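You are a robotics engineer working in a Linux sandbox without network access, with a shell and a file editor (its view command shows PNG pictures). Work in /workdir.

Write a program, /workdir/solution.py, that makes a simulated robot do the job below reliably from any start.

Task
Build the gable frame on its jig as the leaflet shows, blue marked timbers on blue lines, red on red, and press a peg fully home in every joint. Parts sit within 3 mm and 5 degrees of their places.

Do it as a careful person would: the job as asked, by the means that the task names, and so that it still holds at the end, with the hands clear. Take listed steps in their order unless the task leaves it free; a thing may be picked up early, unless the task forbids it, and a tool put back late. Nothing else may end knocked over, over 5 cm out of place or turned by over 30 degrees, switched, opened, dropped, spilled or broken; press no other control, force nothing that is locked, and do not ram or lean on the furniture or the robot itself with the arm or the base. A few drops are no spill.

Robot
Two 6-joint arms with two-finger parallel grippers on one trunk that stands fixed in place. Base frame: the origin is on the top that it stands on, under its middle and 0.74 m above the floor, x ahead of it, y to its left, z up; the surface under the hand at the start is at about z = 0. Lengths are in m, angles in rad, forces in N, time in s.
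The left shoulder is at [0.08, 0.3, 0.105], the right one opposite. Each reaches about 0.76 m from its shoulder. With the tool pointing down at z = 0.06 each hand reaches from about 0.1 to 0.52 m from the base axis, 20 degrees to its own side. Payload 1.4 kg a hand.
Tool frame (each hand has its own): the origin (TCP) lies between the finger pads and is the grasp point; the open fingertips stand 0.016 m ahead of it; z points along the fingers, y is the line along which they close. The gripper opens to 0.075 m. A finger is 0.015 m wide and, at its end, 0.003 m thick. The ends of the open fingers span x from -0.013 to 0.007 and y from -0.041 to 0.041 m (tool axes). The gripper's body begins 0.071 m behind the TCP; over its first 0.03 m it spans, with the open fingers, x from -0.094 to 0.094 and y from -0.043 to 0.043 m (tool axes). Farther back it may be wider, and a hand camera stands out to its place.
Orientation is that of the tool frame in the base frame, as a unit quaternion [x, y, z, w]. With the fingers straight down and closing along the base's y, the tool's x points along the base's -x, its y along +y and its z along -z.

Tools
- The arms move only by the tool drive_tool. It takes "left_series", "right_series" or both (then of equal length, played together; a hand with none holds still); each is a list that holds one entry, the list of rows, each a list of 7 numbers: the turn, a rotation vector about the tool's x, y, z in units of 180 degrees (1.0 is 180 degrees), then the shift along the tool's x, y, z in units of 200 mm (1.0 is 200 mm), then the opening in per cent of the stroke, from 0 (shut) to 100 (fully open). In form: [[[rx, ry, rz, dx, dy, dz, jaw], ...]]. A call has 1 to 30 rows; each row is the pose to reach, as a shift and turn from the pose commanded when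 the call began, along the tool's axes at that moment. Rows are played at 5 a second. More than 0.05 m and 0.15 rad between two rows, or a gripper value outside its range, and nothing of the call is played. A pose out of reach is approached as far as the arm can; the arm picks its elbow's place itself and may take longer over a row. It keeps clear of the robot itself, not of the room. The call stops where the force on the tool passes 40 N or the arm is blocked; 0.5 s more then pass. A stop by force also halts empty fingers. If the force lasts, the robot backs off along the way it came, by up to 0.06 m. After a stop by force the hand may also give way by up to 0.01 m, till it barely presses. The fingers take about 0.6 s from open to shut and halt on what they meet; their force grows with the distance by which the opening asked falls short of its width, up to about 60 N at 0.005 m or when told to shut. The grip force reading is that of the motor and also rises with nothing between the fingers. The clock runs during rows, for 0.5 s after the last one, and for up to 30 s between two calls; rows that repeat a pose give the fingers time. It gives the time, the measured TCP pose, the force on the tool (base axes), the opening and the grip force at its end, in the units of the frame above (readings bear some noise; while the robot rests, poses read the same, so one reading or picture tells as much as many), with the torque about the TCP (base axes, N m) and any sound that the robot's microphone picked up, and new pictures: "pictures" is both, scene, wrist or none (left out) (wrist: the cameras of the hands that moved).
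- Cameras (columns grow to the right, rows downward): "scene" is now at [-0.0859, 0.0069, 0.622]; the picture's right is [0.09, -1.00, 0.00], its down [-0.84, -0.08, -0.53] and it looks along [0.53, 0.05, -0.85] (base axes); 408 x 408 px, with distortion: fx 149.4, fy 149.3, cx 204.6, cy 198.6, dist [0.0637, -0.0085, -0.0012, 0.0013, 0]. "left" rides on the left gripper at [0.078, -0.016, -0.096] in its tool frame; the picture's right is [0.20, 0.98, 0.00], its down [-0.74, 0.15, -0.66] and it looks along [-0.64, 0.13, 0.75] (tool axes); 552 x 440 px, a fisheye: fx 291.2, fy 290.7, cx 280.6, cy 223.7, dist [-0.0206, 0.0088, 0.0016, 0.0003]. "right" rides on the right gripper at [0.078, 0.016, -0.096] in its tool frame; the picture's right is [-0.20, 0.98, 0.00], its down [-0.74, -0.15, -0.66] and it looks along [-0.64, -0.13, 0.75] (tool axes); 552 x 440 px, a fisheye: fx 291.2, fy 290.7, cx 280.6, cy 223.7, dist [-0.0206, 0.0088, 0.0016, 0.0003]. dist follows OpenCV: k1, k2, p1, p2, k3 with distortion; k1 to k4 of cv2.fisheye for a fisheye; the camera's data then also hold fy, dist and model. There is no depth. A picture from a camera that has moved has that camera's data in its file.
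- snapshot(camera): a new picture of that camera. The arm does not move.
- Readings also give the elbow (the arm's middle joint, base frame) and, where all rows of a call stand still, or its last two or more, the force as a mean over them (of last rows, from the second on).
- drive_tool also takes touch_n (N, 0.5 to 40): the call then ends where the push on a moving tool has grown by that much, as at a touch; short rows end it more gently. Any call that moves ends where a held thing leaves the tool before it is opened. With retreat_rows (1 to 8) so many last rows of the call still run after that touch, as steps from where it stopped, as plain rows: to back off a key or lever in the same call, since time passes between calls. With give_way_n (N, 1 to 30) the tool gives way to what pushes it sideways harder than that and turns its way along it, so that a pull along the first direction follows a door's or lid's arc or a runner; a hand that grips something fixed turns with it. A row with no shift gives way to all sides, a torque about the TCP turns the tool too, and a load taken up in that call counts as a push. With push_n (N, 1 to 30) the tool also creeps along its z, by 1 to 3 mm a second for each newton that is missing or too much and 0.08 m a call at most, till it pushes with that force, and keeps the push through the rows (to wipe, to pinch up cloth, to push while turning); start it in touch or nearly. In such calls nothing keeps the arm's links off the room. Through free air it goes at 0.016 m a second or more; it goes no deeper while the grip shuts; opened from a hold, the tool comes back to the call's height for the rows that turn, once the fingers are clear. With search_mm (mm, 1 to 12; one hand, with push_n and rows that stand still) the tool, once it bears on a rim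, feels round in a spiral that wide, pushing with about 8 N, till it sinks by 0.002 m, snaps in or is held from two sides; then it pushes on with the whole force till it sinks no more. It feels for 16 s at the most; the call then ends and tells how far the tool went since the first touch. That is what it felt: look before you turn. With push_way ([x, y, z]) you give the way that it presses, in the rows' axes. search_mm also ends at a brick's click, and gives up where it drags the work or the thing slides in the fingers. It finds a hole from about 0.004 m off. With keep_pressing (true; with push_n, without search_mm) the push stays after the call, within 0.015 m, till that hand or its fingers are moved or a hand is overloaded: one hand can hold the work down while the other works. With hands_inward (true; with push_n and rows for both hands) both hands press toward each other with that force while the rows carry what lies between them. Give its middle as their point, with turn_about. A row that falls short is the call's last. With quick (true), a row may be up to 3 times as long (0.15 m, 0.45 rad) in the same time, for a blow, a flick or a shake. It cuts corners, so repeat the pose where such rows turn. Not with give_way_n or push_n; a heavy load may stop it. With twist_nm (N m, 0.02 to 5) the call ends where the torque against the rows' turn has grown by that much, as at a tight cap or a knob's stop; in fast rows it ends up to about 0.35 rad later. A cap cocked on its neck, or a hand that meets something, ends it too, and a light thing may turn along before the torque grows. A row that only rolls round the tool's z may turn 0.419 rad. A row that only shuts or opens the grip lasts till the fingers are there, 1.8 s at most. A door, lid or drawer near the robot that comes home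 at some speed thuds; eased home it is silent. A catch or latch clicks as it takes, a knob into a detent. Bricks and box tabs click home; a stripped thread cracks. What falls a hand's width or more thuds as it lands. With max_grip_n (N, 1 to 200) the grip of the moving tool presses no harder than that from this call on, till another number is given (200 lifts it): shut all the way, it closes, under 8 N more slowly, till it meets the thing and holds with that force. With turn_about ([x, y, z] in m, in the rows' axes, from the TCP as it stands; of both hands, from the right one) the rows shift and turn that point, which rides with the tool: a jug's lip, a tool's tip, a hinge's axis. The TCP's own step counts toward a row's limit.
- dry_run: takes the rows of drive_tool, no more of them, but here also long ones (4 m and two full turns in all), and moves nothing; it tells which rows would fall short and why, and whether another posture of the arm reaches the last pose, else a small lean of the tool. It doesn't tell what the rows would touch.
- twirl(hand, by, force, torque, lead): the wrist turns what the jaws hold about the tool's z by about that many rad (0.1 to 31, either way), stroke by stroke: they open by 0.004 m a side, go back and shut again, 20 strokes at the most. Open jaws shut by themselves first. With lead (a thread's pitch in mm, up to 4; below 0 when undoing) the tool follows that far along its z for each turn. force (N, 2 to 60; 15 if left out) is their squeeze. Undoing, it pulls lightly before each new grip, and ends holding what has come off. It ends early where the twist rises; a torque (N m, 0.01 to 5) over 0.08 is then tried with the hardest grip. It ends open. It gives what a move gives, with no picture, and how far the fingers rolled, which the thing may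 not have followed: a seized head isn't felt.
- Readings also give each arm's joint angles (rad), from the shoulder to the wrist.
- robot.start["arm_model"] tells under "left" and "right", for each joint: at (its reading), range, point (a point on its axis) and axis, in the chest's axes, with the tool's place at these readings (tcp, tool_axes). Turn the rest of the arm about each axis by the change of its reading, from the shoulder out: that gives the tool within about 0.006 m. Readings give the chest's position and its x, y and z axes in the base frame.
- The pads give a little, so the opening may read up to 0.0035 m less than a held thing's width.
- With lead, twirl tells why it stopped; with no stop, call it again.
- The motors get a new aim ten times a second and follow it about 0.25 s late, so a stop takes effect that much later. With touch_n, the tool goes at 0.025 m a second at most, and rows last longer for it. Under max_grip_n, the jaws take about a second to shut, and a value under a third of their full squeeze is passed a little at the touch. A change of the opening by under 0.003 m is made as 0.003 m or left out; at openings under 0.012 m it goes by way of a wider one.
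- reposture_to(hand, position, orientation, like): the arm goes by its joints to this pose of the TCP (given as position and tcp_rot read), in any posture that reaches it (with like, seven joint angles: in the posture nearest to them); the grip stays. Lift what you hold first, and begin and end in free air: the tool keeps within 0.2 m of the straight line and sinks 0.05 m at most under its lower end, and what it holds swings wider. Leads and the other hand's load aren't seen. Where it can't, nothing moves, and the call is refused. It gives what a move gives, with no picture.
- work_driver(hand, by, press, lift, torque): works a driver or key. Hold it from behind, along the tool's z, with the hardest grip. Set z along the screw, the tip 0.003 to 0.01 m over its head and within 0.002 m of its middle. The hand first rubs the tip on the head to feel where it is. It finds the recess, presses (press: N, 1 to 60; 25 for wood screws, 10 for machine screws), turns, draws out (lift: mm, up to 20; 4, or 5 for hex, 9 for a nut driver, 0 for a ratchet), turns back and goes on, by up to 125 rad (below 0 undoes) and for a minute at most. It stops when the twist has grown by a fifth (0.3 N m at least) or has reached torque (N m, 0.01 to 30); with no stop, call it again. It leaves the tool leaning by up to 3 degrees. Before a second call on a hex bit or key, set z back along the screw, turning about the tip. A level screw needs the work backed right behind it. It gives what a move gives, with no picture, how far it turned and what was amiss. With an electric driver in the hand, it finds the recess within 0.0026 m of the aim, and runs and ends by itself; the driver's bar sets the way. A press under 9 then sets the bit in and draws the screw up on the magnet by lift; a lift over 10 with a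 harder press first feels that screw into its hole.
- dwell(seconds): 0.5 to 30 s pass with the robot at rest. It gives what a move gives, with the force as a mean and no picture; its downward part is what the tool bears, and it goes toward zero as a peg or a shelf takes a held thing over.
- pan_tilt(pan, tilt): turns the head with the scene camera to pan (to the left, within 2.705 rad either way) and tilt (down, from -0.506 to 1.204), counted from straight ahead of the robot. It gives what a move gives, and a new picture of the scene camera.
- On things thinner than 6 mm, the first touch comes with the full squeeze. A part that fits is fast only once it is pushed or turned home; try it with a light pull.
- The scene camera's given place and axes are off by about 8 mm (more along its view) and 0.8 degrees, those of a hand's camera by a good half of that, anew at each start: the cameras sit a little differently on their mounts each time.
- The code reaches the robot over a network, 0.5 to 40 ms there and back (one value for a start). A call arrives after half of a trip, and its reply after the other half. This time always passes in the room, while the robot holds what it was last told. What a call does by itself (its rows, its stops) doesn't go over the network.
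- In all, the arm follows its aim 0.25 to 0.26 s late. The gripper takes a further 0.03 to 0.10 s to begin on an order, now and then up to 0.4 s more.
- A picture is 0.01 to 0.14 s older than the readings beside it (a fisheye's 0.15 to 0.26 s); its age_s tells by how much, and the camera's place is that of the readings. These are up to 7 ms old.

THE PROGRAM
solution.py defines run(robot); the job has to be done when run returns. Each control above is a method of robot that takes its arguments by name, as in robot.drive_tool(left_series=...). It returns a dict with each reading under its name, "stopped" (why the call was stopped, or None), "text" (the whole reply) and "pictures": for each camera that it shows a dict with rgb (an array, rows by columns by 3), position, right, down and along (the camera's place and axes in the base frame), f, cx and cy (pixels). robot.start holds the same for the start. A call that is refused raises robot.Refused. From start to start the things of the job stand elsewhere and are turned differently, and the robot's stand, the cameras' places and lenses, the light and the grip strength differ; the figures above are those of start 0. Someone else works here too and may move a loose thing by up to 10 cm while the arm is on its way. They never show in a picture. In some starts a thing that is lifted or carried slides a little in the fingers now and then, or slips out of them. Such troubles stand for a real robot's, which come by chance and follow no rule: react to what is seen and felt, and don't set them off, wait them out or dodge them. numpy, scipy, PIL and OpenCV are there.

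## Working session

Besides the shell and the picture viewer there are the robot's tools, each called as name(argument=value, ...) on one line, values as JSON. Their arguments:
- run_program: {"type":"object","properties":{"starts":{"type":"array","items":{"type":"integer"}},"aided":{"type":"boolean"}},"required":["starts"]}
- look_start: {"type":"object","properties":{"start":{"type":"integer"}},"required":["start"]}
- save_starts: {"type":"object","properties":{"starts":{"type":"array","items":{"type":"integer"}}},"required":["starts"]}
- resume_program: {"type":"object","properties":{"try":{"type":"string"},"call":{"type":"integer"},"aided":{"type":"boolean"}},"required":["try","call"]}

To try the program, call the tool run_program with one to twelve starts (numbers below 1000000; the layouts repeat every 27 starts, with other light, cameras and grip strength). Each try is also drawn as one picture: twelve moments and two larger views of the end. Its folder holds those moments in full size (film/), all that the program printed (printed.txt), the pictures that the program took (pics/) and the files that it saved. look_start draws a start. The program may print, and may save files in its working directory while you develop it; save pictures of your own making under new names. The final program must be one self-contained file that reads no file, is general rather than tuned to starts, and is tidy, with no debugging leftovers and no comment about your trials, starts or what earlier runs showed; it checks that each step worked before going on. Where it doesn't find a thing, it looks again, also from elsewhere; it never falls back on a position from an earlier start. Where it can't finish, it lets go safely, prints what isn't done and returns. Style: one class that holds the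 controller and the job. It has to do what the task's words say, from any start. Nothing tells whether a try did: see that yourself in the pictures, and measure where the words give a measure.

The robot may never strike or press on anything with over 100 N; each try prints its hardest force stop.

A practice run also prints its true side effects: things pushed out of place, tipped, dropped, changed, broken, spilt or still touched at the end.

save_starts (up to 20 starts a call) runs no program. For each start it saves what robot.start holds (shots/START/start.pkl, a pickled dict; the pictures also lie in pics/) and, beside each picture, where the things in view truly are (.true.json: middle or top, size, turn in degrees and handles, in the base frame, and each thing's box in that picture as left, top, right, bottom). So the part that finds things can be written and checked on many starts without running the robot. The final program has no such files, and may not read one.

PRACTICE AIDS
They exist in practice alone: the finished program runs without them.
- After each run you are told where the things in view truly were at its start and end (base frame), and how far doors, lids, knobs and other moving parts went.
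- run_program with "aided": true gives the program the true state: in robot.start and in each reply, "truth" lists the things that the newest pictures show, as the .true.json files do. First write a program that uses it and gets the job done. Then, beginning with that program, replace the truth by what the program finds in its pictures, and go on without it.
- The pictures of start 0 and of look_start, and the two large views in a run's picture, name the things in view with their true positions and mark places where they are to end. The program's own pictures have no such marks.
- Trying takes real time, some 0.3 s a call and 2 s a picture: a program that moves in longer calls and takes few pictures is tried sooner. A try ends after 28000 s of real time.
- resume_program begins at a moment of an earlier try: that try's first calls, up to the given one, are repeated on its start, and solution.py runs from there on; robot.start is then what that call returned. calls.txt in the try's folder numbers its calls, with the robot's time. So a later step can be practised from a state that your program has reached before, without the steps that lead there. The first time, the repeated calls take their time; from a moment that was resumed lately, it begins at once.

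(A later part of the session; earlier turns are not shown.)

run_program(starts=[3,30,57,84,2,29,56,28,55,45], aided=true)

```text
start 3: the program ran to its end; ended at 237 s after 99 calls; force stops 0; side effects: none; picture: runs/056_start3/film.png
truly, at the start (base frame, m): tie beam middle [0.345, 0.332, 0.01], turned -4.0 degrees; collar beam middle [0.248, 0.523, 0.01], turned 18.0 degrees; blue marked post middle [0.257, 0.433, 0.01], turned -2.0 degrees; blue marked brace middle [0.201, -0.225, 0.01], turned -4.0 degrees; blue marked rafter middle [0.337, -0.17, 0.01], turned -5.0 degrees; red marked post middle [0.415, -0.225, 0.01], turned 0.0 degrees; red marked brace middle [0.581, 0.41, 0.01], turned 0.0 degrees; red marked rafter middle [0.313, 0.386, 0.01], turned 2.0 degrees; oak peg middle [0.336, -0.397, 0.007], turned 64.0 degrees; oak peg middle [0.522, -0.224, 0.007], turned -114.0 degrees; oak peg middle [0.456, -0.409, 0.007], turned -143.0 degrees; oak peg middle [0.544, -0.174, 0.007], turned -171.0 degrees; oak peg middle [0.405, -0.256, 0.006], turned 30.0 degrees; oak peg middle [0.533, -0.053, 0.006], turned -20.0 degrees; oak peg middle [0.237, -0.426, 0.007], turned -132.0 degrees; oak peg middle [0.449, -0.287, 0.007], turned 134.0 degrees
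truly, at the end (base frame, m): tie beam middle [0.345, 0.332, 0.01], turned -4.0 degrees; collar beam middle [0.248, 0.523, 0.01], turned 18.0 degrees; blue marked post middle [0.257, 0.433, 0.01], turned -2.0 degrees; blue marked brace middle [0.201, -0.225, 0.01], turned -4.0 degrees; blue marked rafter middle [0.337, -0.17, 0.01], turned -5.0 degrees; red marked post middle [0.415, -0.225, 0.01], turned 0.0 degrees; red marked brace middle [0.581, 0.41, 0.01], turned 0.0 degrees; red marked rafter middle [0.313, 0.386, 0.01], turned 2.0 degrees; oak peg middle [0.336, -0.397, 0.007], turned 64.0 degrees; oak peg middle [0.522, -0.224, 0.007], turned -114.0 degrees; oak peg middle [0.192, -0.103, 0.018], turned 50.0 degrees; oak peg middle [0.544, -0.174, 0.007], turned -171.0 degrees; oak peg middle [0.533, -0.053, 0.006], turned -20.0 degrees; oak peg middle [0.237, -0.426, 0.007], turned -132.0 degrees; oak peg middle [0.398, -0.405, 0.007], turned -45.0 degrees; oak peg middle [0.563, -0.29, 0.007], turned -105.0 degrees
peg 87 16.5 r 13 [ 142. -346.] [0.81 0.48 0.33] None
picked 93 0.97 0.0111
 99

start 30: the program ran to its end; ended at 240 s after 99 calls; force stops 0; side effects: none; picture: runs/056_start30/film.png
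truly, at the start (base frame, m): tie beam middle [0.345, 0.332, 0.01], turned -4.0 degrees; collar beam middle [0.248, 0.523, 0.01], turned 18.0 degrees; blue marked post middle [0.257, 0.433, 0.01], turned -2.0 degrees; blue marked brace middle [0.201, -0.225, 0.01], turned -4.0 degrees; blue marked rafter middle [0.337, -0.17, 0.01], turned -5.0 degrees; red marked post middle [0.415, -0.225, 0.01], turned 0.0 degrees; red marked brace middle [0.581, 0.41, 0.01], turned 0.0 degrees; red marked rafter middle [0.313, 0.386, 0.01], turned 2.0 degrees; oak peg middle [0.336, -0.397, 0.007], turned 64.0 degrees; oak peg middle [0.522, -0.224, 0.007], turned -114.0 degrees; oak peg middle [0.456, -0.409, 0.007], turned -143.0 degrees; oak peg middle [0.544, -0.174, 0.007], turned -171.0 degrees; oak peg middle [0.405, -0.256, 0.006], turned 30.0 degrees; oak peg middle [0.533, -0.053, 0.006], turned -20.0 degrees; oak peg middle [0.237, -0.426, 0.007], turned -132.0 degrees; oak peg middle [0.449, -0.287, 0.007], turned 134.0 degrees
truly, at the end (base frame, m): tie beam middle [0.345, 0.332, 0.01], turned -4.0 degrees; collar beam middle [0.248, 0.523, 0.01], turned 18.0 degrees; blue marked post middle [0.257, 0.433, 0.01], turned -2.0 degrees; blue marked brace middle [0.201, -0.225, 0.01], turned -4.0 degrees; blue marked rafter middle [0.337, -0.17, 0.01], turned -5.0 degrees; red marked post middle [0.415, -0.225, 0.01], turned 0.0 degrees; red marked brace middle [0.581, 0.41, 0.01], turned 0.0 degrees; red marked rafter middle [0.313, 0.386, 0.01], turned 2.0 degrees; oak peg middle [0.336, -0.397, 0.007], turned 64.0 degrees; oak peg middle [0.522, -0.224, 0.007], turned -114.0 degrees; oak peg middle [0.456, -0.409, 0.007], turned -143.0 degrees; oak peg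 middle [0.19, -0.1, 0.018], turned 53.0 degrees; oak peg middle [0.544, -0.174, 0.007], turned -171.0 degrees; oak peg middle [0.405, -0.256, 0.006], turned 30.0 degrees; oak peg middle [0.533, -0.053, 0.006], turned -20.0 degrees; oak peg middle [0.237, -0.426, 0.007], turned -132.0 degrees
peg 87 15.6 r 13 [ 143. -347.] [0.81 0.48 0.33] None
picked 93 0.95 0.011
 99

start 57: the program ran to its end; ended at 245 s after 99 calls; force stops 0; side effects: none; picture: runs/056_start57/film.png
truly, at the start (base frame, m): tie beam middle [0.345, 0.332, 0.01], turned -4.0 degrees; collar beam middle [0.248, 0.523, 0.01], turned 18.0 degrees; blue marked post middle [0.257, 0.433, 0.01], turned -2.0 degrees; blue marked brace middle [0.201, -0.225, 0.01], turned -4.0 degrees; blue marked rafter middle [0.337, -0.17, 0.01], turned -5.0 degrees; red marked post middle [0.415, -0.225, 0.01], turned 0.0 degrees; red marked brace middle [0.581, 0.41, 0.01], turned 0.0 degrees; red marked rafter middle [0.313, 0.386, 0.01], turned 2.0 degrees; oak peg middle [0.336, -0.397, 0.007], turned 64.0 degrees; oak peg middle [0.522, -0.224, 0.007], turned -114.0 degrees; oak peg middle [0.456, -0.409, 0.007], turned -143.0 degrees; oak peg middle [0.544, -0.174, 0.007], turned -171.0 degrees; oak peg middle [0.405, -0.256, 0.006], turned 30.0 degrees; oak peg middle [0.533, -0.053, 0.006], turned -20.0 degrees; oak peg middle [0.237, -0.426, 0.007], turned -132.0 degrees; oak peg middle [0.449, -0.287, 0.007], turned 134.0 degrees
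truly, at the end (base frame, m): tie beam middle [0.345, 0.332, 0.01], turned -4.0 degrees; collar beam middle [0.248, 0.523, 0.01], turned 18.0 degrees; blue marked post middle [0.257, 0.433, 0.01], turned -2.0 degrees; blue marked brace middle [0.201, -0.225, 0.01], turned -4.0 degrees; blue marked rafter middle [0.337, -0.17, 0.01], turned -5.0 degrees; red marked post middle [0.415, -0.225, 0.01], turned 0.0 degrees; red marked brace middle [0.581, 0.41, 0.01], turned 0.0 degrees; red marked rafter middle [0.313, 0.386, 0.01], turned 2.0 degrees; oak peg middle [0.336, -0.397, 0.007], turned 64.0 degrees; oak peg middle [0.193, -0.1, 0.018], turned 53.0 degrees; oak peg middle [0.544, -0.174, 0.007], turned -171.0 degrees; oak peg middle [0.533, -0.053, 0.006], turned -20.0 degrees; oak peg middle [0.237, -0.426, 0.007], turned -132.0 degrees; oak peg middle [0.398, -0.405, 0.007], turned -45.0 degrees; peg block middle [0.325, -0.31, 0.013], turned -90.0 degrees; leaflet middle [0.639, 0.08, 0.133], turned -90.0 degrees
peg 87 16.3 r 13 [ 143. -347.] [0.8  0.49 0.35] None
picked 93 0.98 0.0109
 99

start 84: the program ran to its end; ended at 243 s after 99 calls; force stops 0; side effects: none; picture: runs/056_start84/film.png
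truly, at the start (base frame, m): tie beam middle [0.345, 0.332, 0.01], turned -4.0 degrees; collar beam middle [0.248, 0.523, 0.01], turned 18.0 degrees; blue marked post middle [0.257, 0.433, 0.01], turned -2.0 degrees; blue marked brace middle [0.201, -0.225, 0.01], turned -4.0 degrees; blue marked rafter middle [0.337, -0.17, 0.01], turned -5.0 degrees; red marked post middle [0.415, -0.225, 0.01], turned 0.0 degrees; red marked brace middle [0.581, 0.41, 0.01], turned 0.0 degrees; red marked rafter middle [0.313, 0.386, 0.01], turned 2.0 degrees; oak peg middle [0.336, -0.397, 0.007], turned 64.0 degrees; oak peg middle [0.522, -0.224, 0.007], turned -114.0 degrees; oak peg middle [0.456, -0.409, 0.007], turned -143.0 degrees; oak peg middle [0.544, -0.174, 0.007], turned -171.0 degrees; oak peg middle [0.405, -0.256, 0.006], turned 30.0 degrees; oak peg middle [0.533, -0.053, 0.006], turned -20.0 degrees; oak peg middle [0.237, -0.426, 0.007], turned -132.0 degrees; oak peg middle [0.449, -0.287, 0.007], turned 134.0 degrees
truly, at the end (base frame, m): tie beam middle [0.345, 0.332, 0.01], turned -4.0 degrees; collar beam middle [0.248, 0.523, 0.01], turned 18.0 degrees; blue marked post middle [0.257, 0.433, 0.01], turned -2.0 degrees; blue marked brace middle [0.201, -0.225, 0.01], turned -4.0 degrees; blue marked rafter middle [0.337, -0.17, 0.01], turned -5.0 degrees; red marked post middle [0.415, -0.225, 0.01], turned 0.0 degrees; red marked brace middle [0.581, 0.41, 0.01], turned 0.0 degrees; red marked rafter middle [0.313, 0.386, 0.01], turned 2.0 degrees; oak peg middle [0.336, -0.397, 0.007], turned 64.0 degrees; oak peg middle [0.522, -0.224, 0.007], turned -114.0 degrees; oak peg middle [0.189, -0.105, 0.018], turned -129.0 degrees; oak peg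 middle [0.544, -0.174, 0.007], turned -171.0 degrees; oak peg middle [0.533, -0.053, 0.006], turned -20.0 degrees; oak peg middle [0.237, -0.426, 0.007], turned -132.0 degrees; oak peg middle [0.449, -0.287, 0.007], turned 134.0 degrees; oak peg middle [0.563, -0.29, 0.007], turned -105.0 degrees
peg 87 16.9 r 13 [ 143. -345.] [0.83 0.47 0.32] None
picked 93 0.95 0.0118
 99

start 2: the program ran to its end; ended at 299 s after 116 calls; force stops 0; side effects: none; picture: runs/056_start2/film.png
truly, at the start (base frame, m): tie beam middle [0.358, 0.317, 0.01], turned 1.0 degrees; collar beam middle [0.255, 0.578, 0.01], turned 79.0 degrees; blue marked post middle [0.123, 0.514, 0.01], turned 12.0 degrees; blue marked brace middle [0.235, -0.211, 0.01], turned 0.0 degrees; blue marked rafter middle [0.275, -0.17, 0.01], turned 0.0 degrees; red marked post middle [0.406, -0.214, 0.01], turned -4.0 degrees; red marked brace middle [0.476, 0.465, 0.01], turned 18.0 degrees; red marked rafter middle [0.239, 0.4, 0.01], turned -14.0 degrees; oak peg middle [0.456, -0.154, 0.007], turned 91.0 degrees; oak peg middle [-0.004, -0.198, 0.007], turned -41.0 degrees; oak peg middle [0.502, -0.373, 0.007], turned -125.0 degrees; oak peg middle [0.085, -0.066, 0.007], turned 155.0 degrees; oak peg middle [0.425, -0.373, 0.007], turned 2.0 degrees; oak peg middle [0.504, -0.267, 0.007], turned -10.0 degrees; oak peg middle [0.355, -0.392, 0.007], turned 163.0 degrees; oak peg middle [0.233, -0.402, 0.007], turned -68.0 degrees
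truly, at the end (base frame, m): tie beam middle [0.358, 0.317, 0.01], turned 1.0 degrees; collar beam middle [0.255, 0.578, 0.01], turned 79.0 degrees; blue marked post middle [0.123, 0.514, 0.01], turned 12.0 degrees; blue marked brace middle [0.235, -0.211, 0.01], turned 0.0 degrees; blue marked rafter middle [0.275, -0.17, 0.01], turned 0.0 degrees; red marked post middle [0.406, -0.214, 0.01], turned -4.0 degrees; red marked brace middle [0.476, 0.465, 0.01], turned 18.0 degrees; red marked rafter middle [0.239, 0.4, 0.01], turned -14.0 degrees; oak peg middle [0.456, -0.154, 0.007], turned 91.0 degrees; oak peg middle [0.183, -0.103, 0.018], turned 96.0 degrees; oak peg middle [0.155, -0.387, 0.007], turned -5.0 degrees; oak peg middle [0.502, -0.373, 0.007], turned -125.0 degrees; oak peg middle [0.338, -0.1, 0.018], turned -70.0 degrees; oak peg middle [0.425, -0.373, 0.007], turned 2.0 degrees; oak peg middle [0.504, -0.267, 0.007], turned -10.0 degrees; oak peg middle [0.355, -0.392, 0.007], turned 163.0 degrees
peg 86 10.1 l 13 [ 82. -68.] [0.89 0.34 0.31] None
picked 92 0.95 0.0115
! 99 dry_run None ["left hand would fall short: row 10, 11, 12 (row 10: the arm would meet the ro
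vetted 55.4 left None left hand would fall short: row 10, 11, 12 (row 10: the arm
! 101 dry_run None ["right hand would fall short: row 10, 11, 12 (row 10: the arm would meet the
vetted 51.0 right None right hand would fall short: row 10, 11, 12 (row 10: the arm
! 102 dry_run None ['left hand would fall short: row 8, 9, 10, 11, 12 (row 8: joint 4 at its end
vetted 56.4 left None left hand would fall short: row 8, 9, 10, 11, 12 (row 8: joi
peg 103 56.7 l 13 [  -6. -200.] [-0.9  -0.09  0.42] None
again [-0.1  0.1 -0.3]
picked 110 0.94 0.0115
 116

start 29: the program ran to its end; ended at 330 s after 123 calls; force stops 0; side effects: none; picture: runs/056_start29/film.png
truly, at the start (base frame, m): tie beam middle [0.358, 0.317, 0.01], turned 1.0 degrees; collar beam middle [0.255, 0.578, 0.01], turned 79.0 degrees; blue marked post middle [0.123, 0.514, 0.01], turned 12.0 degrees; blue marked brace middle [0.235, -0.211, 0.01], turned 0.0 degrees; blue marked rafter middle [0.275, -0.17, 0.01], turned 0.0 degrees; red marked post middle [0.406, -0.214, 0.01], turned -4.0 degrees; red marked brace middle [0.476, 0.465, 0.01], turned 18.0 degrees; red marked rafter middle [0.239, 0.4, 0.01], turned -14.0 degrees; oak peg middle [0.456, -0.154, 0.007], turned 91.0 degrees; oak peg middle [-0.004, -0.198, 0.007], turned -41.0 degrees; oak peg middle [0.502, -0.373, 0.007], turned -125.0 degrees; oak peg middle [0.085, -0.066, 0.007], turned 155.0 degrees; oak peg middle [0.425, -0.373, 0.007], turned 2.0 degrees; oak peg middle [0.504, -0.267, 0.007], turned -10.0 degrees; oak peg middle [0.355, -0.392, 0.007], turned 163.0 degrees; oak peg middle [0.233, -0.402, 0.007], turned -68.0 degrees
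truly, at the end (base frame, m): tie beam middle [0.358, 0.317, 0.01], turned 1.0 degrees; collar beam middle [0.255, 0.578, 0.01], turned 79.0 degrees; blue marked post middle [0.123, 0.514, 0.01], turned 12.0 degrees; blue marked brace middle [0.235, -0.211, 0.01], turned 0.0 degrees; blue marked rafter middle [0.275, -0.17, 0.01], turned 0.0 degrees; red marked post middle [0.406, -0.214, 0.01], turned -4.0 degrees; red marked brace middle [0.476, 0.465, 0.01], turned 18.0 degrees; red marked rafter middle [0.239, 0.4, 0.01], turned -14.0 degrees; oak peg middle [0.456, -0.154, 0.007], turned 91.0 degrees; oak peg middle [0.18, -0.102, 0.018], turned -87.0 degrees; oak peg middle [0.155, -0.387, 0.007], turned -5.0 degrees; oak peg middle [0.502, -0.373, 0.007], turned -125.0 degrees; oak peg middle [0.425, -0.373, 0.007], turned 2.0 degrees; oak peg middle [0.504, -0.267, 0.007], turned -10.0 degrees; oak peg middle [0.355, -0.392, 0.007], turned 163.0 degrees; oak peg middle [0.233, -0.402, 0.007], turned -68.0 degrees
peg 87 10.8 l 13 [ 81. -67.] [0.85 0.35 0.4 ] None
again [-1.3 -0.6  5.5]
picked 94 0.94 0.011
! 102 dry_run None ["left hand would fall short: row 10, 11, 12 (row 10: the arm would meet the r
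vetted 55.5 left None left hand would fall short: row 10, 11, 12 (row 10: the arm
! 104 dry_run None ["right hand would fall short: row 7, 8, 9, 10, 11, 12 (row 7: the arm would m
vetted 56.2 right None right hand would fall short: row 7, 8, 9, 10, 11, 12 (row 7:
! 105 dry_run None ["right hand would fall short: row 10, 11, 12 (row 10: the arm would meet the
vetted 51.0 right None right hand would fall short: row 10, 11, 12 (row 10: the arm
! 106 dry_run None ["right hand would fall short: row 11, 12 (row 11: the arm would meet the robo
vetted 56.4 right None right hand would fall short: row 11, 12 (row 11: the arm wou
TROUBLE a peg lies too close to the robot's body 106
! 109 dry_run None ["right hand would fall short: row 11, 12 (row 11: the arm would meet the robo
vetted 52.0 right None right hand would fall short: row 11, 12 (row 11: the arm wou
peg 110 57.0 l 13 [  -8. -200.] [-0.92 -0.05  0.38] None
again [-1.1 -0.4  4.2]
picked 117 0.95 0.0112
 123

start 56: the program ran to its end; ended at 398 s after 136 calls; force stops 0; side effects: none; picture: runs/056_start56/film.png
truly, at the start (base frame, m): tie beam middle [0.358, 0.317, 0.01], turned 1.0 degrees; collar beam middle [0.255, 0.578, 0.01], turned 79.0 degrees; blue marked post middle [0.123, 0.514, 0.01], turned 12.0 degrees; blue marked brace middle [0.235, -0.211, 0.01], turned 0.0 degrees; blue marked rafter middle [0.275, -0.17, 0.01], turned 0.0 degrees; red marked post middle [0.406, -0.214, 0.01], turned -4.0 degrees; red marked brace middle [0.476, 0.465, 0.01], turned 18.0 degrees; red marked rafter middle [0.239, 0.4, 0.01], turned -14.0 degrees; oak peg middle [0.456, -0.154, 0.007], turned 91.0 degrees; oak peg middle [-0.004, -0.198, 0.007], turned -41.0 degrees; oak peg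 middle [0.502, -0.373, 0.007], turned -125.0 degrees; oak peg middle [0.085, -0.066, 0.007], turned 155.0 degrees; oak peg middle [0.425, -0.373, 0.007], turned 2.0 degrees; oak peg middle [0.504, -0.267, 0.007], turned -10.0 degrees; oak peg middle [0.355, -0.392, 0.007], turned 163.0 degrees; oak peg middle [0.233, -0.402, 0.007], turned -68.0 degrees
truly, at the end (base frame, m): tie beam middle [0.358, 0.317, 0.01], turned 1.0 degrees; collar beam middle [0.255, 0.578, 0.01], turned 79.0 degrees; blue marked post middle [0.123, 0.514, 0.01], turned 12.0 degrees; blue marked brace middle [0.235, -0.211, 0.01], turned 0.0 degrees; blue marked rafter middle [0.275, -0.17, 0.01], turned 0.0 degrees; red marked post middle [0.406, -0.214, 0.01], turned -4.0 degrees; red marked brace middle [0.476, 0.465, 0.01], turned 18.0 degrees; red marked rafter middle [0.239, 0.4, 0.01], turned -14.0 degrees; oak peg middle [0.456, -0.154, 0.007], turned 91.0 degrees; oak peg middle [0.179, -0.104, 0.018], turned -90.0 degrees; oak peg middle [0.155, -0.387, 0.007], turned -5.0 degrees; oak peg middle [0.502, -0.373, 0.007], turned -125.0 degrees; oak peg middle [0.334, -0.101, 0.018], turned -70.0 degrees; oak peg middle [0.425, -0.373, 0.007], turned 2.0 degrees; oak peg middle [0.504, -0.267, 0.007], turned -10.0 degrees; oak peg middle [0.355, -0.392, 0.007], turned 163.0 degrees
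peg 86 10.5 l 13 [ 82. -67.] [0.86 0.35 0.38] None
picked 92 0.91 0.0109
! 100 dry_run None ["right hand would fall short: row 7, 8, 9, 10, 11, 12 (row 7: the arm would m
vetted 50.5 right None right hand would fall short: row 7, 8, 9, 10, 11, 12 (row 7:
! 101 dry_run None ["right hand would fall short: row 10, 11, 12 (row 10: the arm would meet the
vetted 53.4 right None right hand would fall short: row 10, 11, 12 (row 10: the arm
! 102 dry_run None ["right hand would fall short: row 10, 11, 12 (row 10: the arm would meet the
vetted 55.2 right None right hand would fall short: row 10, 11, 12 (row 10: the arm
peg 103 57.0 l 8 [  -3. -199.] [ 0.94  0.   -0.33] None
TROUBLE a peg has moved 105
! 114 dry_run None ["right hand would fall short: row 6, 7, 8, 9, 10, 11, 12 (row 6: the arm woul
vetted 51.7 right None right hand would fall short: row 6, 7, 8, 9, 10, 11, 12 (row
! 116 dry_run None ['left hand would fall short: row 8, 9, 10, 11, 12 (row 8: joint 4 at its end
vetted 56.0 left None left hand would fall short: row 8, 9, 10, 11, 12 (row 8: joi
! 117 dry_run None ['left hand would fall short: row 9, 10, 11, 12 (row 9: the arm would meet the
vetted 56.7 left None left hand would fall short: row 9, 10, 11, 12 (row 9: the ar
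! 118 dry_run None ["right hand would fall short: row 10, 11, 12 (row 10: the arm would meet the
vetted 57.3 right None right hand would fall short: row 10, 11, 12 (row 10: the arm
TROUBLE a peg lies too close to the robot's body 118
! 121 dry_run None ["left hand would fall short: row 10, 11, 12 (row 10: the arm would meet the r
vetted 57.4 left None left hand would fall short: row 10, 11, 12 (row 10: the arm
! 122 dry_run None ['left hand would fall short: row 8, 9, 10, 11, 12 (row 8: joint 4 at its end
vetted 57.4 left None left hand would fall short: row 8, 9, 10, 11, 12 (row 8: joi
! 123 dry_run None ["left hand would fall short: row 11, 12 (row 11: the arm would meet the robot
vetted 57.9 left None left hand would fall short: row 11, 12 (row 11: the arm woul
peg 124 58.2 l 8 [  -7. -199.] [-0.83  0.    0.56] None
picked 130 0.91 0.0066
 136

start 28: the program ran to its end; ended at 905 s after 287 calls; force stops 0; side effects: none; picture: runs/056_start28/film.png
truly, at the start (base frame, m): tie beam middle [0.353, 0.339, 0.01], turned -2.0 degrees; collar beam middle [0.46, 0.571, 0.01], turned 15.0 degrees; blue marked post middle [0.238, 0.472, 0.01], turned 13.0 degrees; blue marked brace middle [0.257, -0.221, 0.01], turned -1.0 degrees; blue marked rafter middle [0.348, -0.173, 0.01], turned -1.0 degrees; red marked post middle [0.448, -0.218, 0.01], turned 4.0 degrees; red marked brace middle [0.452, 0.461, 0.01], turned 18.0 degrees; red marked rafter middle [0.375, 0.385, 0.01], turned 0.0 degrees; oak peg middle [0.665, -0.311, 0.007], turned -69.0 degrees; oak peg middle [0.12, -0.199, 0.007], turned -81.0 degrees; oak peg middle [0.61, -0.184, 0.007], turned 90.0 degrees; oak peg middle [0.391, -0.267, 0.007], turned -9.0 degrees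; oak peg middle [0.43, -0.371, 0.007], turned 64.0 degrees; oak peg middle [0.341, -0.262, 0.007], turned 3.0 degrees; oak peg middle [0.652, -0.189, 0.007], turned 106.0 degrees; oak peg middle [0.155, -0.26, 0.007], turned 176.0 degrees
truly, at the end (base frame, m): tie beam middle [0.353, 0.339, 0.01], turned -2.0 degrees; collar beam middle [0.46, 0.571, 0.01], turned 15.0 degrees; blue marked post middle [0.238, 0.472, 0.01], turned 13.0 degrees; blue marked brace middle [0.257, -0.221, 0.01], turned 0.0 degrees; blue marked rafter middle [0.347, -0.173, 0.01], turned -3.0 degrees; red marked post middle [0.448, -0.218, 0.01], turned 4.0 degrees; red marked brace middle [0.452, 0.461, 0.01], turned 18.0 degrees; red marked rafter middle [0.375, 0.385, 0.01], turned 0.0 degrees; oak peg middle [0.665, -0.311, 0.007], turned -69.0 degrees; oak peg middle [0.251, -0.097, 0.018], turned 30.0 degrees; oak peg middle [0.61, -0.184, 0.007], turned 90.0 degrees; oak peg middle [0.391, -0.267, 0.007], turned -9.0 degrees; oak peg middle [0.43, -0.371, 0.007], turned 64.0 degrees; oak peg middle [0.105, -0.367, 0.006], turned 165.0 degrees; oak peg middle [0.341, -0.262, 0.007], turned 3.0 degrees; oak peg middle [0.652, -0.189, 0.007], turned 106.0 degrees
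11, 12 (row 11: the ar
! 274 dry_run None ["right hand would fall short: row 11, 12 (row 11: the arm would meet the robo
vetted 63.0 right [ 0.054 -0.     0.   ] right hand would fall short: row 11, 12 (row 11: the ar
! 275 dry_run None ["right hand would fall short: row 10, 11, 12 (row 10: the arm would meet the
vetted 63.6 right None right hand would fall short: row 10, 11, 12 (row 10: the arm
TROUBLE a peg lies too close to the robot's body 275
! 278 dry_run None ["right hand would fall short: row 10, 11, 12 (row 10: the arm would meet the
vetted 60.3 right [-0.038 -0.037  0.   ] right hand would fall short: row 10, 11, 12 (row 10: th
! 279 dry_run None ["right hand would fall short: row 10, 11, 12 (row 10: the arm would meet the
vetted 59.6 right [-0.019 -0.046  0.   ] right hand would fall short: row 10, 11, 12 (row 10: th
! 280 dry_run None ["right hand would fall short: row 12 (row 12: the arm would meet the robot's
vetted 61.6 right [-0.041 -0.041  0.   ] right hand would fall short: row 12 (row 12: the arm wo
! 281 dry_run None ["right hand would fall short: row 12 (row 12: the arm would meet the robot's
vetted 61.9 right [-0.044 -0.044  0.   ] right hand would fall short: row 12 (row 12: the arm wo
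TROUBLE a peg lies too close to the robot's body 281
! 284 dry_run None ["right hand would fall short: row 12 (row 12: the arm would meet the robot's
vetted 64.9 right [-0.041 -0.041  0.   ] right hand would fall short: row 12 (row 12: the arm wo
! 285 dry_run None ["right hand would fall short: row 8, 9, 10, 11, 12 (row 8: the arm would meet
vetted 65.2 right [ 0.034 -0.034  0.   ] right hand would fall short: row 8, 9, 10, 11, 12 (row
! 286 dry_run None ["right hand would fall short: row 11, 12 (row 11: the arm would meet the robo
vetted 60.7 right [-0.038 -0.038  0.   ] right hand would fall short: row 11, 12 (row 11: the ar
! 287 dry_run None ["right hand would fall short: row 11, 12 (row 11: the arm would meet the robo
vetted 65.2 right None right hand would fall short: row 11, 12 (row 11: the arm wou
TROUBLE a peg lies too close to the robot's body 287
CRASH Traceback (most recent call last):
  File "solution.py", line 2435, in run
    g.persist(step,
 287

start 55: the program ran to its end; ended at 308 s after 125 calls; force stops 0; side effects: none; picture: runs/056_start55/film.png
truly, at the start (base frame, m): tie beam middle [0.353, 0.339, 0.01], turned -2.0 degrees; collar beam middle [0.46, 0.571, 0.01], turned 15.0 degrees; blue marked post middle [0.238, 0.472, 0.01], turned 13.0 degrees; blue marked brace middle [0.257, -0.221, 0.01], turned -1.0 degrees; blue marked rafter middle [0.348, -0.173, 0.01], turned -1.0 degrees; red marked post middle [0.448, -0.218, 0.01], turned 4.0 degrees; red marked brace middle [0.452, 0.461, 0.01], turned 18.0 degrees; red marked rafter middle [0.375, 0.385, 0.01], turned 0.0 degrees; oak peg middle [0.665, -0.311, 0.007], turned -69.0 degrees; oak peg middle [0.12, -0.199, 0.007], turned -81.0 degrees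; oak peg middle [0.61, -0.184, 0.007], turned 90.0 degrees; oak peg middle [0.391, -0.267, 0.007], turned -9.0 degrees; oak peg middle [0.43, -0.371, 0.007], turned 64.0 degrees; oak peg middle [0.341, -0.262, 0.007], turned 3.0 degrees; oak peg middle [0.652, -0.189, 0.007], turned 106.0 degrees; oak peg middle [0.155, -0.26, 0.007], turned 176.0 degrees
truly, at the end (base frame, m): tie beam middle [0.353, 0.339, 0.01], turned -2.0 degrees; collar beam middle [0.46, 0.571, 0.01], turned 15.0 degrees; blue marked post middle [0.238, 0.472, 0.01], turned 13.0 degrees; blue marked brace middle [0.257, -0.221, 0.01], turned -1.0 degrees; blue marked rafter middle [0.348, -0.173, 0.01], turned -1.0 degrees; red marked post middle [0.448, -0.218, 0.01], turned 4.0 degrees; red marked brace middle [0.452, 0.461, 0.01], turned 18.0 degrees; red marked rafter middle [0.375, 0.385, 0.01], turned 0.0 degrees; oak peg middle [0.665, -0.311, 0.007], turned -69.0 degrees; oak peg middle [0.289, -0.112, 0.018], turned -120.0 degrees; oak peg middle [0.61, -0.184, 0.007], turned 90.0 degrees; oak peg middle [0.391, -0.267, 0.007], turned -9.0 degrees; oak peg middle [0.43, -0.371, 0.007], turned 64.0 degrees; oak peg middle [0.217, -0.345, 0.006], turned -179.0 degrees; oak peg middle [0.341, -0.262, 0.007], turned 3.0 degrees; oak peg middle [0.652, -0.189, 0.007], turned 106.0 degrees
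peg 87 7.6 r 13 [ 137. -264.] [ 0.93 -0.22  0.3 ] None
picked 93 0.92 0.0109
peg 100 11.6 r 13 [ 101. -201.] [ 0.75 -0.49  0.45] None
picked 106 0.89 0.0115
peg 113 13.7 r 8 [ 111. -356.] [-0.96 -0.   -0.28] None
picked 119 0.95 0.0066
 125

start 45: the program ran to its end; ended at 269 s after 113 calls; force stops 0; side effects: none; picture: runs/056_start45/film.png
truly, at the start (base frame, m): tie beam middle [0.446, 0.333, 0.01], turned -3.0 degrees; collar beam middle [0.631, 0.509, 0.01], turned 1.0 degrees; blue marked post middle [0.319, 0.513, 0.01], turned 154.0 degrees; blue marked brace middle [0.298, -0.237, 0.01], turned -3.0 degrees; blue marked rafter middle [0.327, -0.175, 0.01], turned -4.0 degrees; red marked post middle [0.459, -0.226, 0.01], turned 4.0 degrees; red marked brace middle [0.506, 0.444, 0.01], turned 5.0 degrees; red marked rafter middle [0.406, 0.388, 0.01], turned 2.0 degrees; oak peg middle [0.125, 0.06, 0.007], turned 151.0 degrees; oak peg middle [0.395, -0.433, 0.007], turned 94.0 degrees; oak peg middle [0.136, -0.195, 0.007], turned 90.0 degrees; oak peg middle [0.439, -0.381, 0.007], turned -62.0 degrees; oak peg middle [0.343, -0.393, 0.007], turned 42.0 degrees; oak peg middle [0.322, -0.292, 0.025], turned -179.0 degrees; oak peg middle [0.643, -0.295, 0.007], turned 121.0 degrees; oak peg middle [0.57, -0.208, 0.007], turned -27.0 degrees
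truly, at the end (base frame, m): tie beam middle [0.446, 0.333, 0.01], turned -3.0 degrees; collar beam middle [0.631, 0.509, 0.01], turned 1.0 degrees; blue marked post middle [0.319, 0.513, 0.01], turned 154.0 degrees; blue marked brace middle [0.298, -0.237, 0.01], turned -3.0 degrees; blue marked rafter middle [0.327, -0.175, 0.01], turned -4.0 degrees; red marked post middle [0.459, -0.226, 0.01], turned 4.0 degrees; red marked brace middle [0.506, 0.444, 0.01], turned 5.0 degrees; red marked rafter middle [0.406, 0.388, 0.01], turned 2.0 degrees; oak peg middle [0.125, 0.06, 0.007], turned 151.0 degrees; oak peg middle [0.177, -0.367, 0.007], turned -21.0 degrees; oak peg middle [0.395, -0.433, 0.007], turned 94.0 degrees; oak peg middle [0.16, -0.106, 0.006], turned -111.0 degrees; oak peg middle [0.439, -0.381, 0.007], turned -62.0 degrees; oak peg middle [0.343, -0.393, 0.007], turned 42.0 degrees; oak peg middle [0.322, -0.292, 0.025], turned -179.0 degrees; oak peg middle [0.643, -0.295, 0.007], turned 121.0 degrees
peg 87 6.6 r 8 [ 133. -196.] [-0.96 -0.   -0.3 ] None
picked 93 0.95 0.0066
peg 100 17.6 r 13 [ 136. -269.] [ 0.91 -0.02  0.42] None
picked 107 0.96 0.0108
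 113
```

```bash
cd /workdir; cp tmp/clean_v2.py solution.py; nproc; grep -vE "^   ! .*dry_run|^saved|leaflet" runs/056_start28/log.txt | cut -c1-125 | head -75; ls -l --time-style=+%T runs/056_start28/survey.pkl runs/056_start28/log.txt runs/056_start*/film.png runs/053_start*/film.png runs/053_start47/solution.py runs/052_start*/film.png runs/052_start53/solution.py| awk '{print $6,$7}' | tr '\n' ' '
```

```text
2
    vetted 7.7 right None every row is in reach
peg 87 7.7 r 13 [ 135. -265.] [ 0.91 -0.24  0.35] None
    descended [-1.3  0.4  1.5]
   picked 93 0.93 0.0112
    detour 93 0.036500468399257094
    vetted 10.7 right None every row is in reach
peg 100 10.7 r 13 [ 100. -200.] [ 0.76 -0.48  0.44] None
    descended [0.8 0.5 0.3]
TROUBLE the fingers missed the peg 108
    vetted 25.8 right None right hand would fall short: row 10, 11, 12 (row 10: the arm
    vetted 29.2 right None every row is in reach
peg 117 29.2 r 13 [  86. -226.] [ 0.8  -0.28  0.53] None
   ! 118 drive_tool stopped in row 18 (right hand): the arm was blocked (arm near the robot's body); the commanded pose is no
TROUBLE the right arm stopped short (stopped in row 18 (right hand): the arm was blocked (arm near the robot's body); the com
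    vetted 18.1 right None right hand would fall short: row 1, 2, 3, 4, 5, 6, 7, 8, 9, 
    vetted 34.4 right [-0.019 -0.045  0.   ] every row is in reach
peg 125 34.4 r 0 [ 110. -352.] [-0.36  0.83 -0.41] [-0.019 -0.045  0.   ]
    descended [ 0.3 -1.4  1.8]
    vetted 30.3 right [-0.025 -0.06   0.   ] every row is in reach
peg 136 30.3 r 0 [ 108. -357.] [-0.34  0.77 -0.53] [-0.025 -0.06   0.   ]
    descended [ 0.1 -0.7  1. ]
    vetted 34.6 right [-0.02  -0.048  0.   ] right hand would fall short: row 11, 12 (row 11: the arm wou
    vetted 34.2 right [-0.019 -0.046  0.   ] right hand would fall short: row 12 (row 12: the arm would m
    vetted 31.6 right [-0.04 -0.04  0.  ] right hand would fall short: row 12 (row 12: the arm would m
    vetted 34.8 right [-0.019 -0.044  0.   ] every row is in reach
peg 151 34.8 r 0 [ 101. -366.] [-0.09 -0.84 -0.54] [-0.019 -0.044  0.   ]
    descended [ 0.2 -0.1  0.3]
    vetted 35.7 right None right hand would fall short: row 9, 10, 11, 12 (row 9: the a
    vetted 41.3 right [-0.027 -0.065  0.   ] right hand would fall short: row 10, 11, 12 (row 10: the arm
    vetted 44.1 right [-0.021 -0.05   0.   ] right hand would fall short: row 10, 11, 12 (row 10: the arm
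    vetted 48.4 right [-0.034 -0.034  0.   ] right hand would fall short: row 12 (row 12: the arm would m
TROUBLE a peg lies too close to the robot's body 166
    vetted 43.6 right [-0.021 -0.051  0.   ] right hand would fall short: row 12 (row 12: the arm would m
    vetted 39.6 right [-0.022 -0.053  0.   ] right hand would fall short: row 10, 11, 12 (row 10: the arm
    vetted 46.1 right [-0.024 -0.057  0.   ] right hand would fall short: row 10, 11, 12 (row 10: the arm
    vetted 47.2 right [-0.038 -0.038  0.   ] right hand would fall short: row 12 (row 12: the arm would m
TROUBLE a peg lies too close to the robot's body 172
    vetted 46.5 right [-0.022 -0.053  0.   ] right hand would fall short: row 10, 11, 12 (row 10: the arm
    vetted 51.4 right None right hand would fall short: row 11, 12 (row 11: the arm wou
    vetted 51.9 right None right hand would fall short: row 10, 11, 12 (row 10: the arm
    vetted 53.7 right None right hand would fall short: row 9, 10, 11, 12 (row 9: the a
TROUBLE a peg lies too close to the robot's body 178
    vetted 32.6 right None every row is in reach
peg 181 32.6 r 13 [  86. -226.] [ 0.71 -0.59  0.39] None
    descended [-0.7  0.4  0.9]
   picked 187 0.93 0.011
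    vetted 53.9 right [-0.021 -0.05   0.   ] every row is in reach
peg 194 53.9 r 0 [  96. -368.] [-0.89 -0.43 -0.13] [-0.021 -0.05   0.   ]
    descended [ 0.1 -0.2  2. ]
    vetted 56.7 right None right hand would fall short: row 10, 11, 12 (row 10: the arm
    vetted 50.9 right [-0.019 -0.046  0.   ] every row is in reach
peg 207 50.9 r 0 [  88. -370.] [-0.17 -0.86 -0.47] [-0.019 -0.046  0.   ]
    descended [ 0.3 -0.  -0.3]
    detour 216 0.018502166825856443
    vetted 42.1 right None right hand would fall short: row 8, 9, 10, 11, 12 (row 8: th
    vetted 47.0 right None right hand would fall short: row 9, 10, 11, 12 (row 9: the a
    vetted 44.8 right [-0.035 -0.035  0.   ] right hand would fall short: row 10, 11, 12 (row 10: the arm
    vetted 43.2 right [-0.019 -0.045  0.   ] every row is in reach
peg 222 43.2 r 0 [  87. -372.] [ 0.08 -0.9  -0.43] [-0.019 -0.045  0.   ]
    descended [-0.5  0.8  0.9]
    detour 231 0.0246232149035809
    vetted 49.9 right None right hand would fall short: row 10, 11, 12 (row 10: the arm
    vetted 57.5 right None right hand would fall short: row 9, 10, 11, 12 (row 9: the a
    vetted 54.7 right [-0.037 -0.037  0.   ] right hand would fall short: row 11, 12 (row 11: the arm wou
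    vetted 54.5 right [-0.042 -0.042  0.   ] right hand would fall short: row 11, 12 (row 11: the arm wou
TROUBLE a peg lies too close to the robot's body 237
    vetted 58.1 right None right hand would fall short: row 8, 9, 10, 11, 12 (row 8: th
    vetted 60.5 right None right hand would fall short: row 8, 9, 10, 11, 12 (row 8: th
    vetted 54.6 right [-0.035 -0.034  0.   ] right hand would fall short: row 11, 12 (row 11: the arm wou
    vetted 59.1 right [-0.019 -0.046  0.   ] right hand would fall short: row 9, 10, 11, 12 (row 9: the a
TROUBLE a peg lies too close to the robot's body 243
    vetted 62.4 right [-0.055 -0.022  0.   ] right hand would fall short: row 12 (row 12: the arm would m
    vetted 55.9 right [-0.02  -0.049  0.   ] right hand would fall short: row 9, 10, 11, 12 (row 9: the a
    vetted 51.3 right [-0.021 -0.05   0.   ] every row is in reach
peg 248 51.3 r 0 [  86. -373.] [ 0.15 -0.89 -0.43] [-0.021 -0.05   0.   ]
00:00:00 runs/052_start53/film.png 23:25:01 runs/052_start53/solution.py 00:00:00 runs/052_start65/film.png 00:00:00 runs/052_start66/film.png 00:00:00 runs/052_start67/film.png 00:00:00 runs/052_start68/film.png 00:00:00 runs/052_start69/film.png 00:00:00 runs/052_start70/film.png 00:00:00 runs/052_start71/film.png 00:00:00 runs/052_start72/film.png 00:00:00 runs/052_start73/film.png 00:00:00 runs/053_start47/film.png 00:14:49 runs/053_start47/solution.py 00:00:00 runs/053_start48/film.png 00:00:00 runs/053_start49/film.png 00:00:00 runs/053_start50/film.png 00:00:00 runs/053_start51/film.png 00:00:00 runs/053_start52/film.png 00:00:00 runs/053_start82/film.png 00:00:00 runs/053_start83/film.png 00:00:00 runs/053_start84/film.png 00:00:00 runs/053_start88/film.png 00:00:00 runs/056_start2/film.png 00:00:00 runs/056_start28/film.png 02:06:45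 runs/056_start28/log.txt 01:47:24 runs/056_start28/survey.pkl 00:00:00 runs/056_start29/film.png 00:00:00 runs/056_start3/film.png 00:00:00 runs/056_start30/film.png 00:00:00 runs/056_start45/film.png 00:00:00 runs/056_start55/film.png 00:00:00 runs/056_start56/film.png 00:00:00 runs/056_start57/film.png 00:00:00 runs/056_start84/film.png 
```

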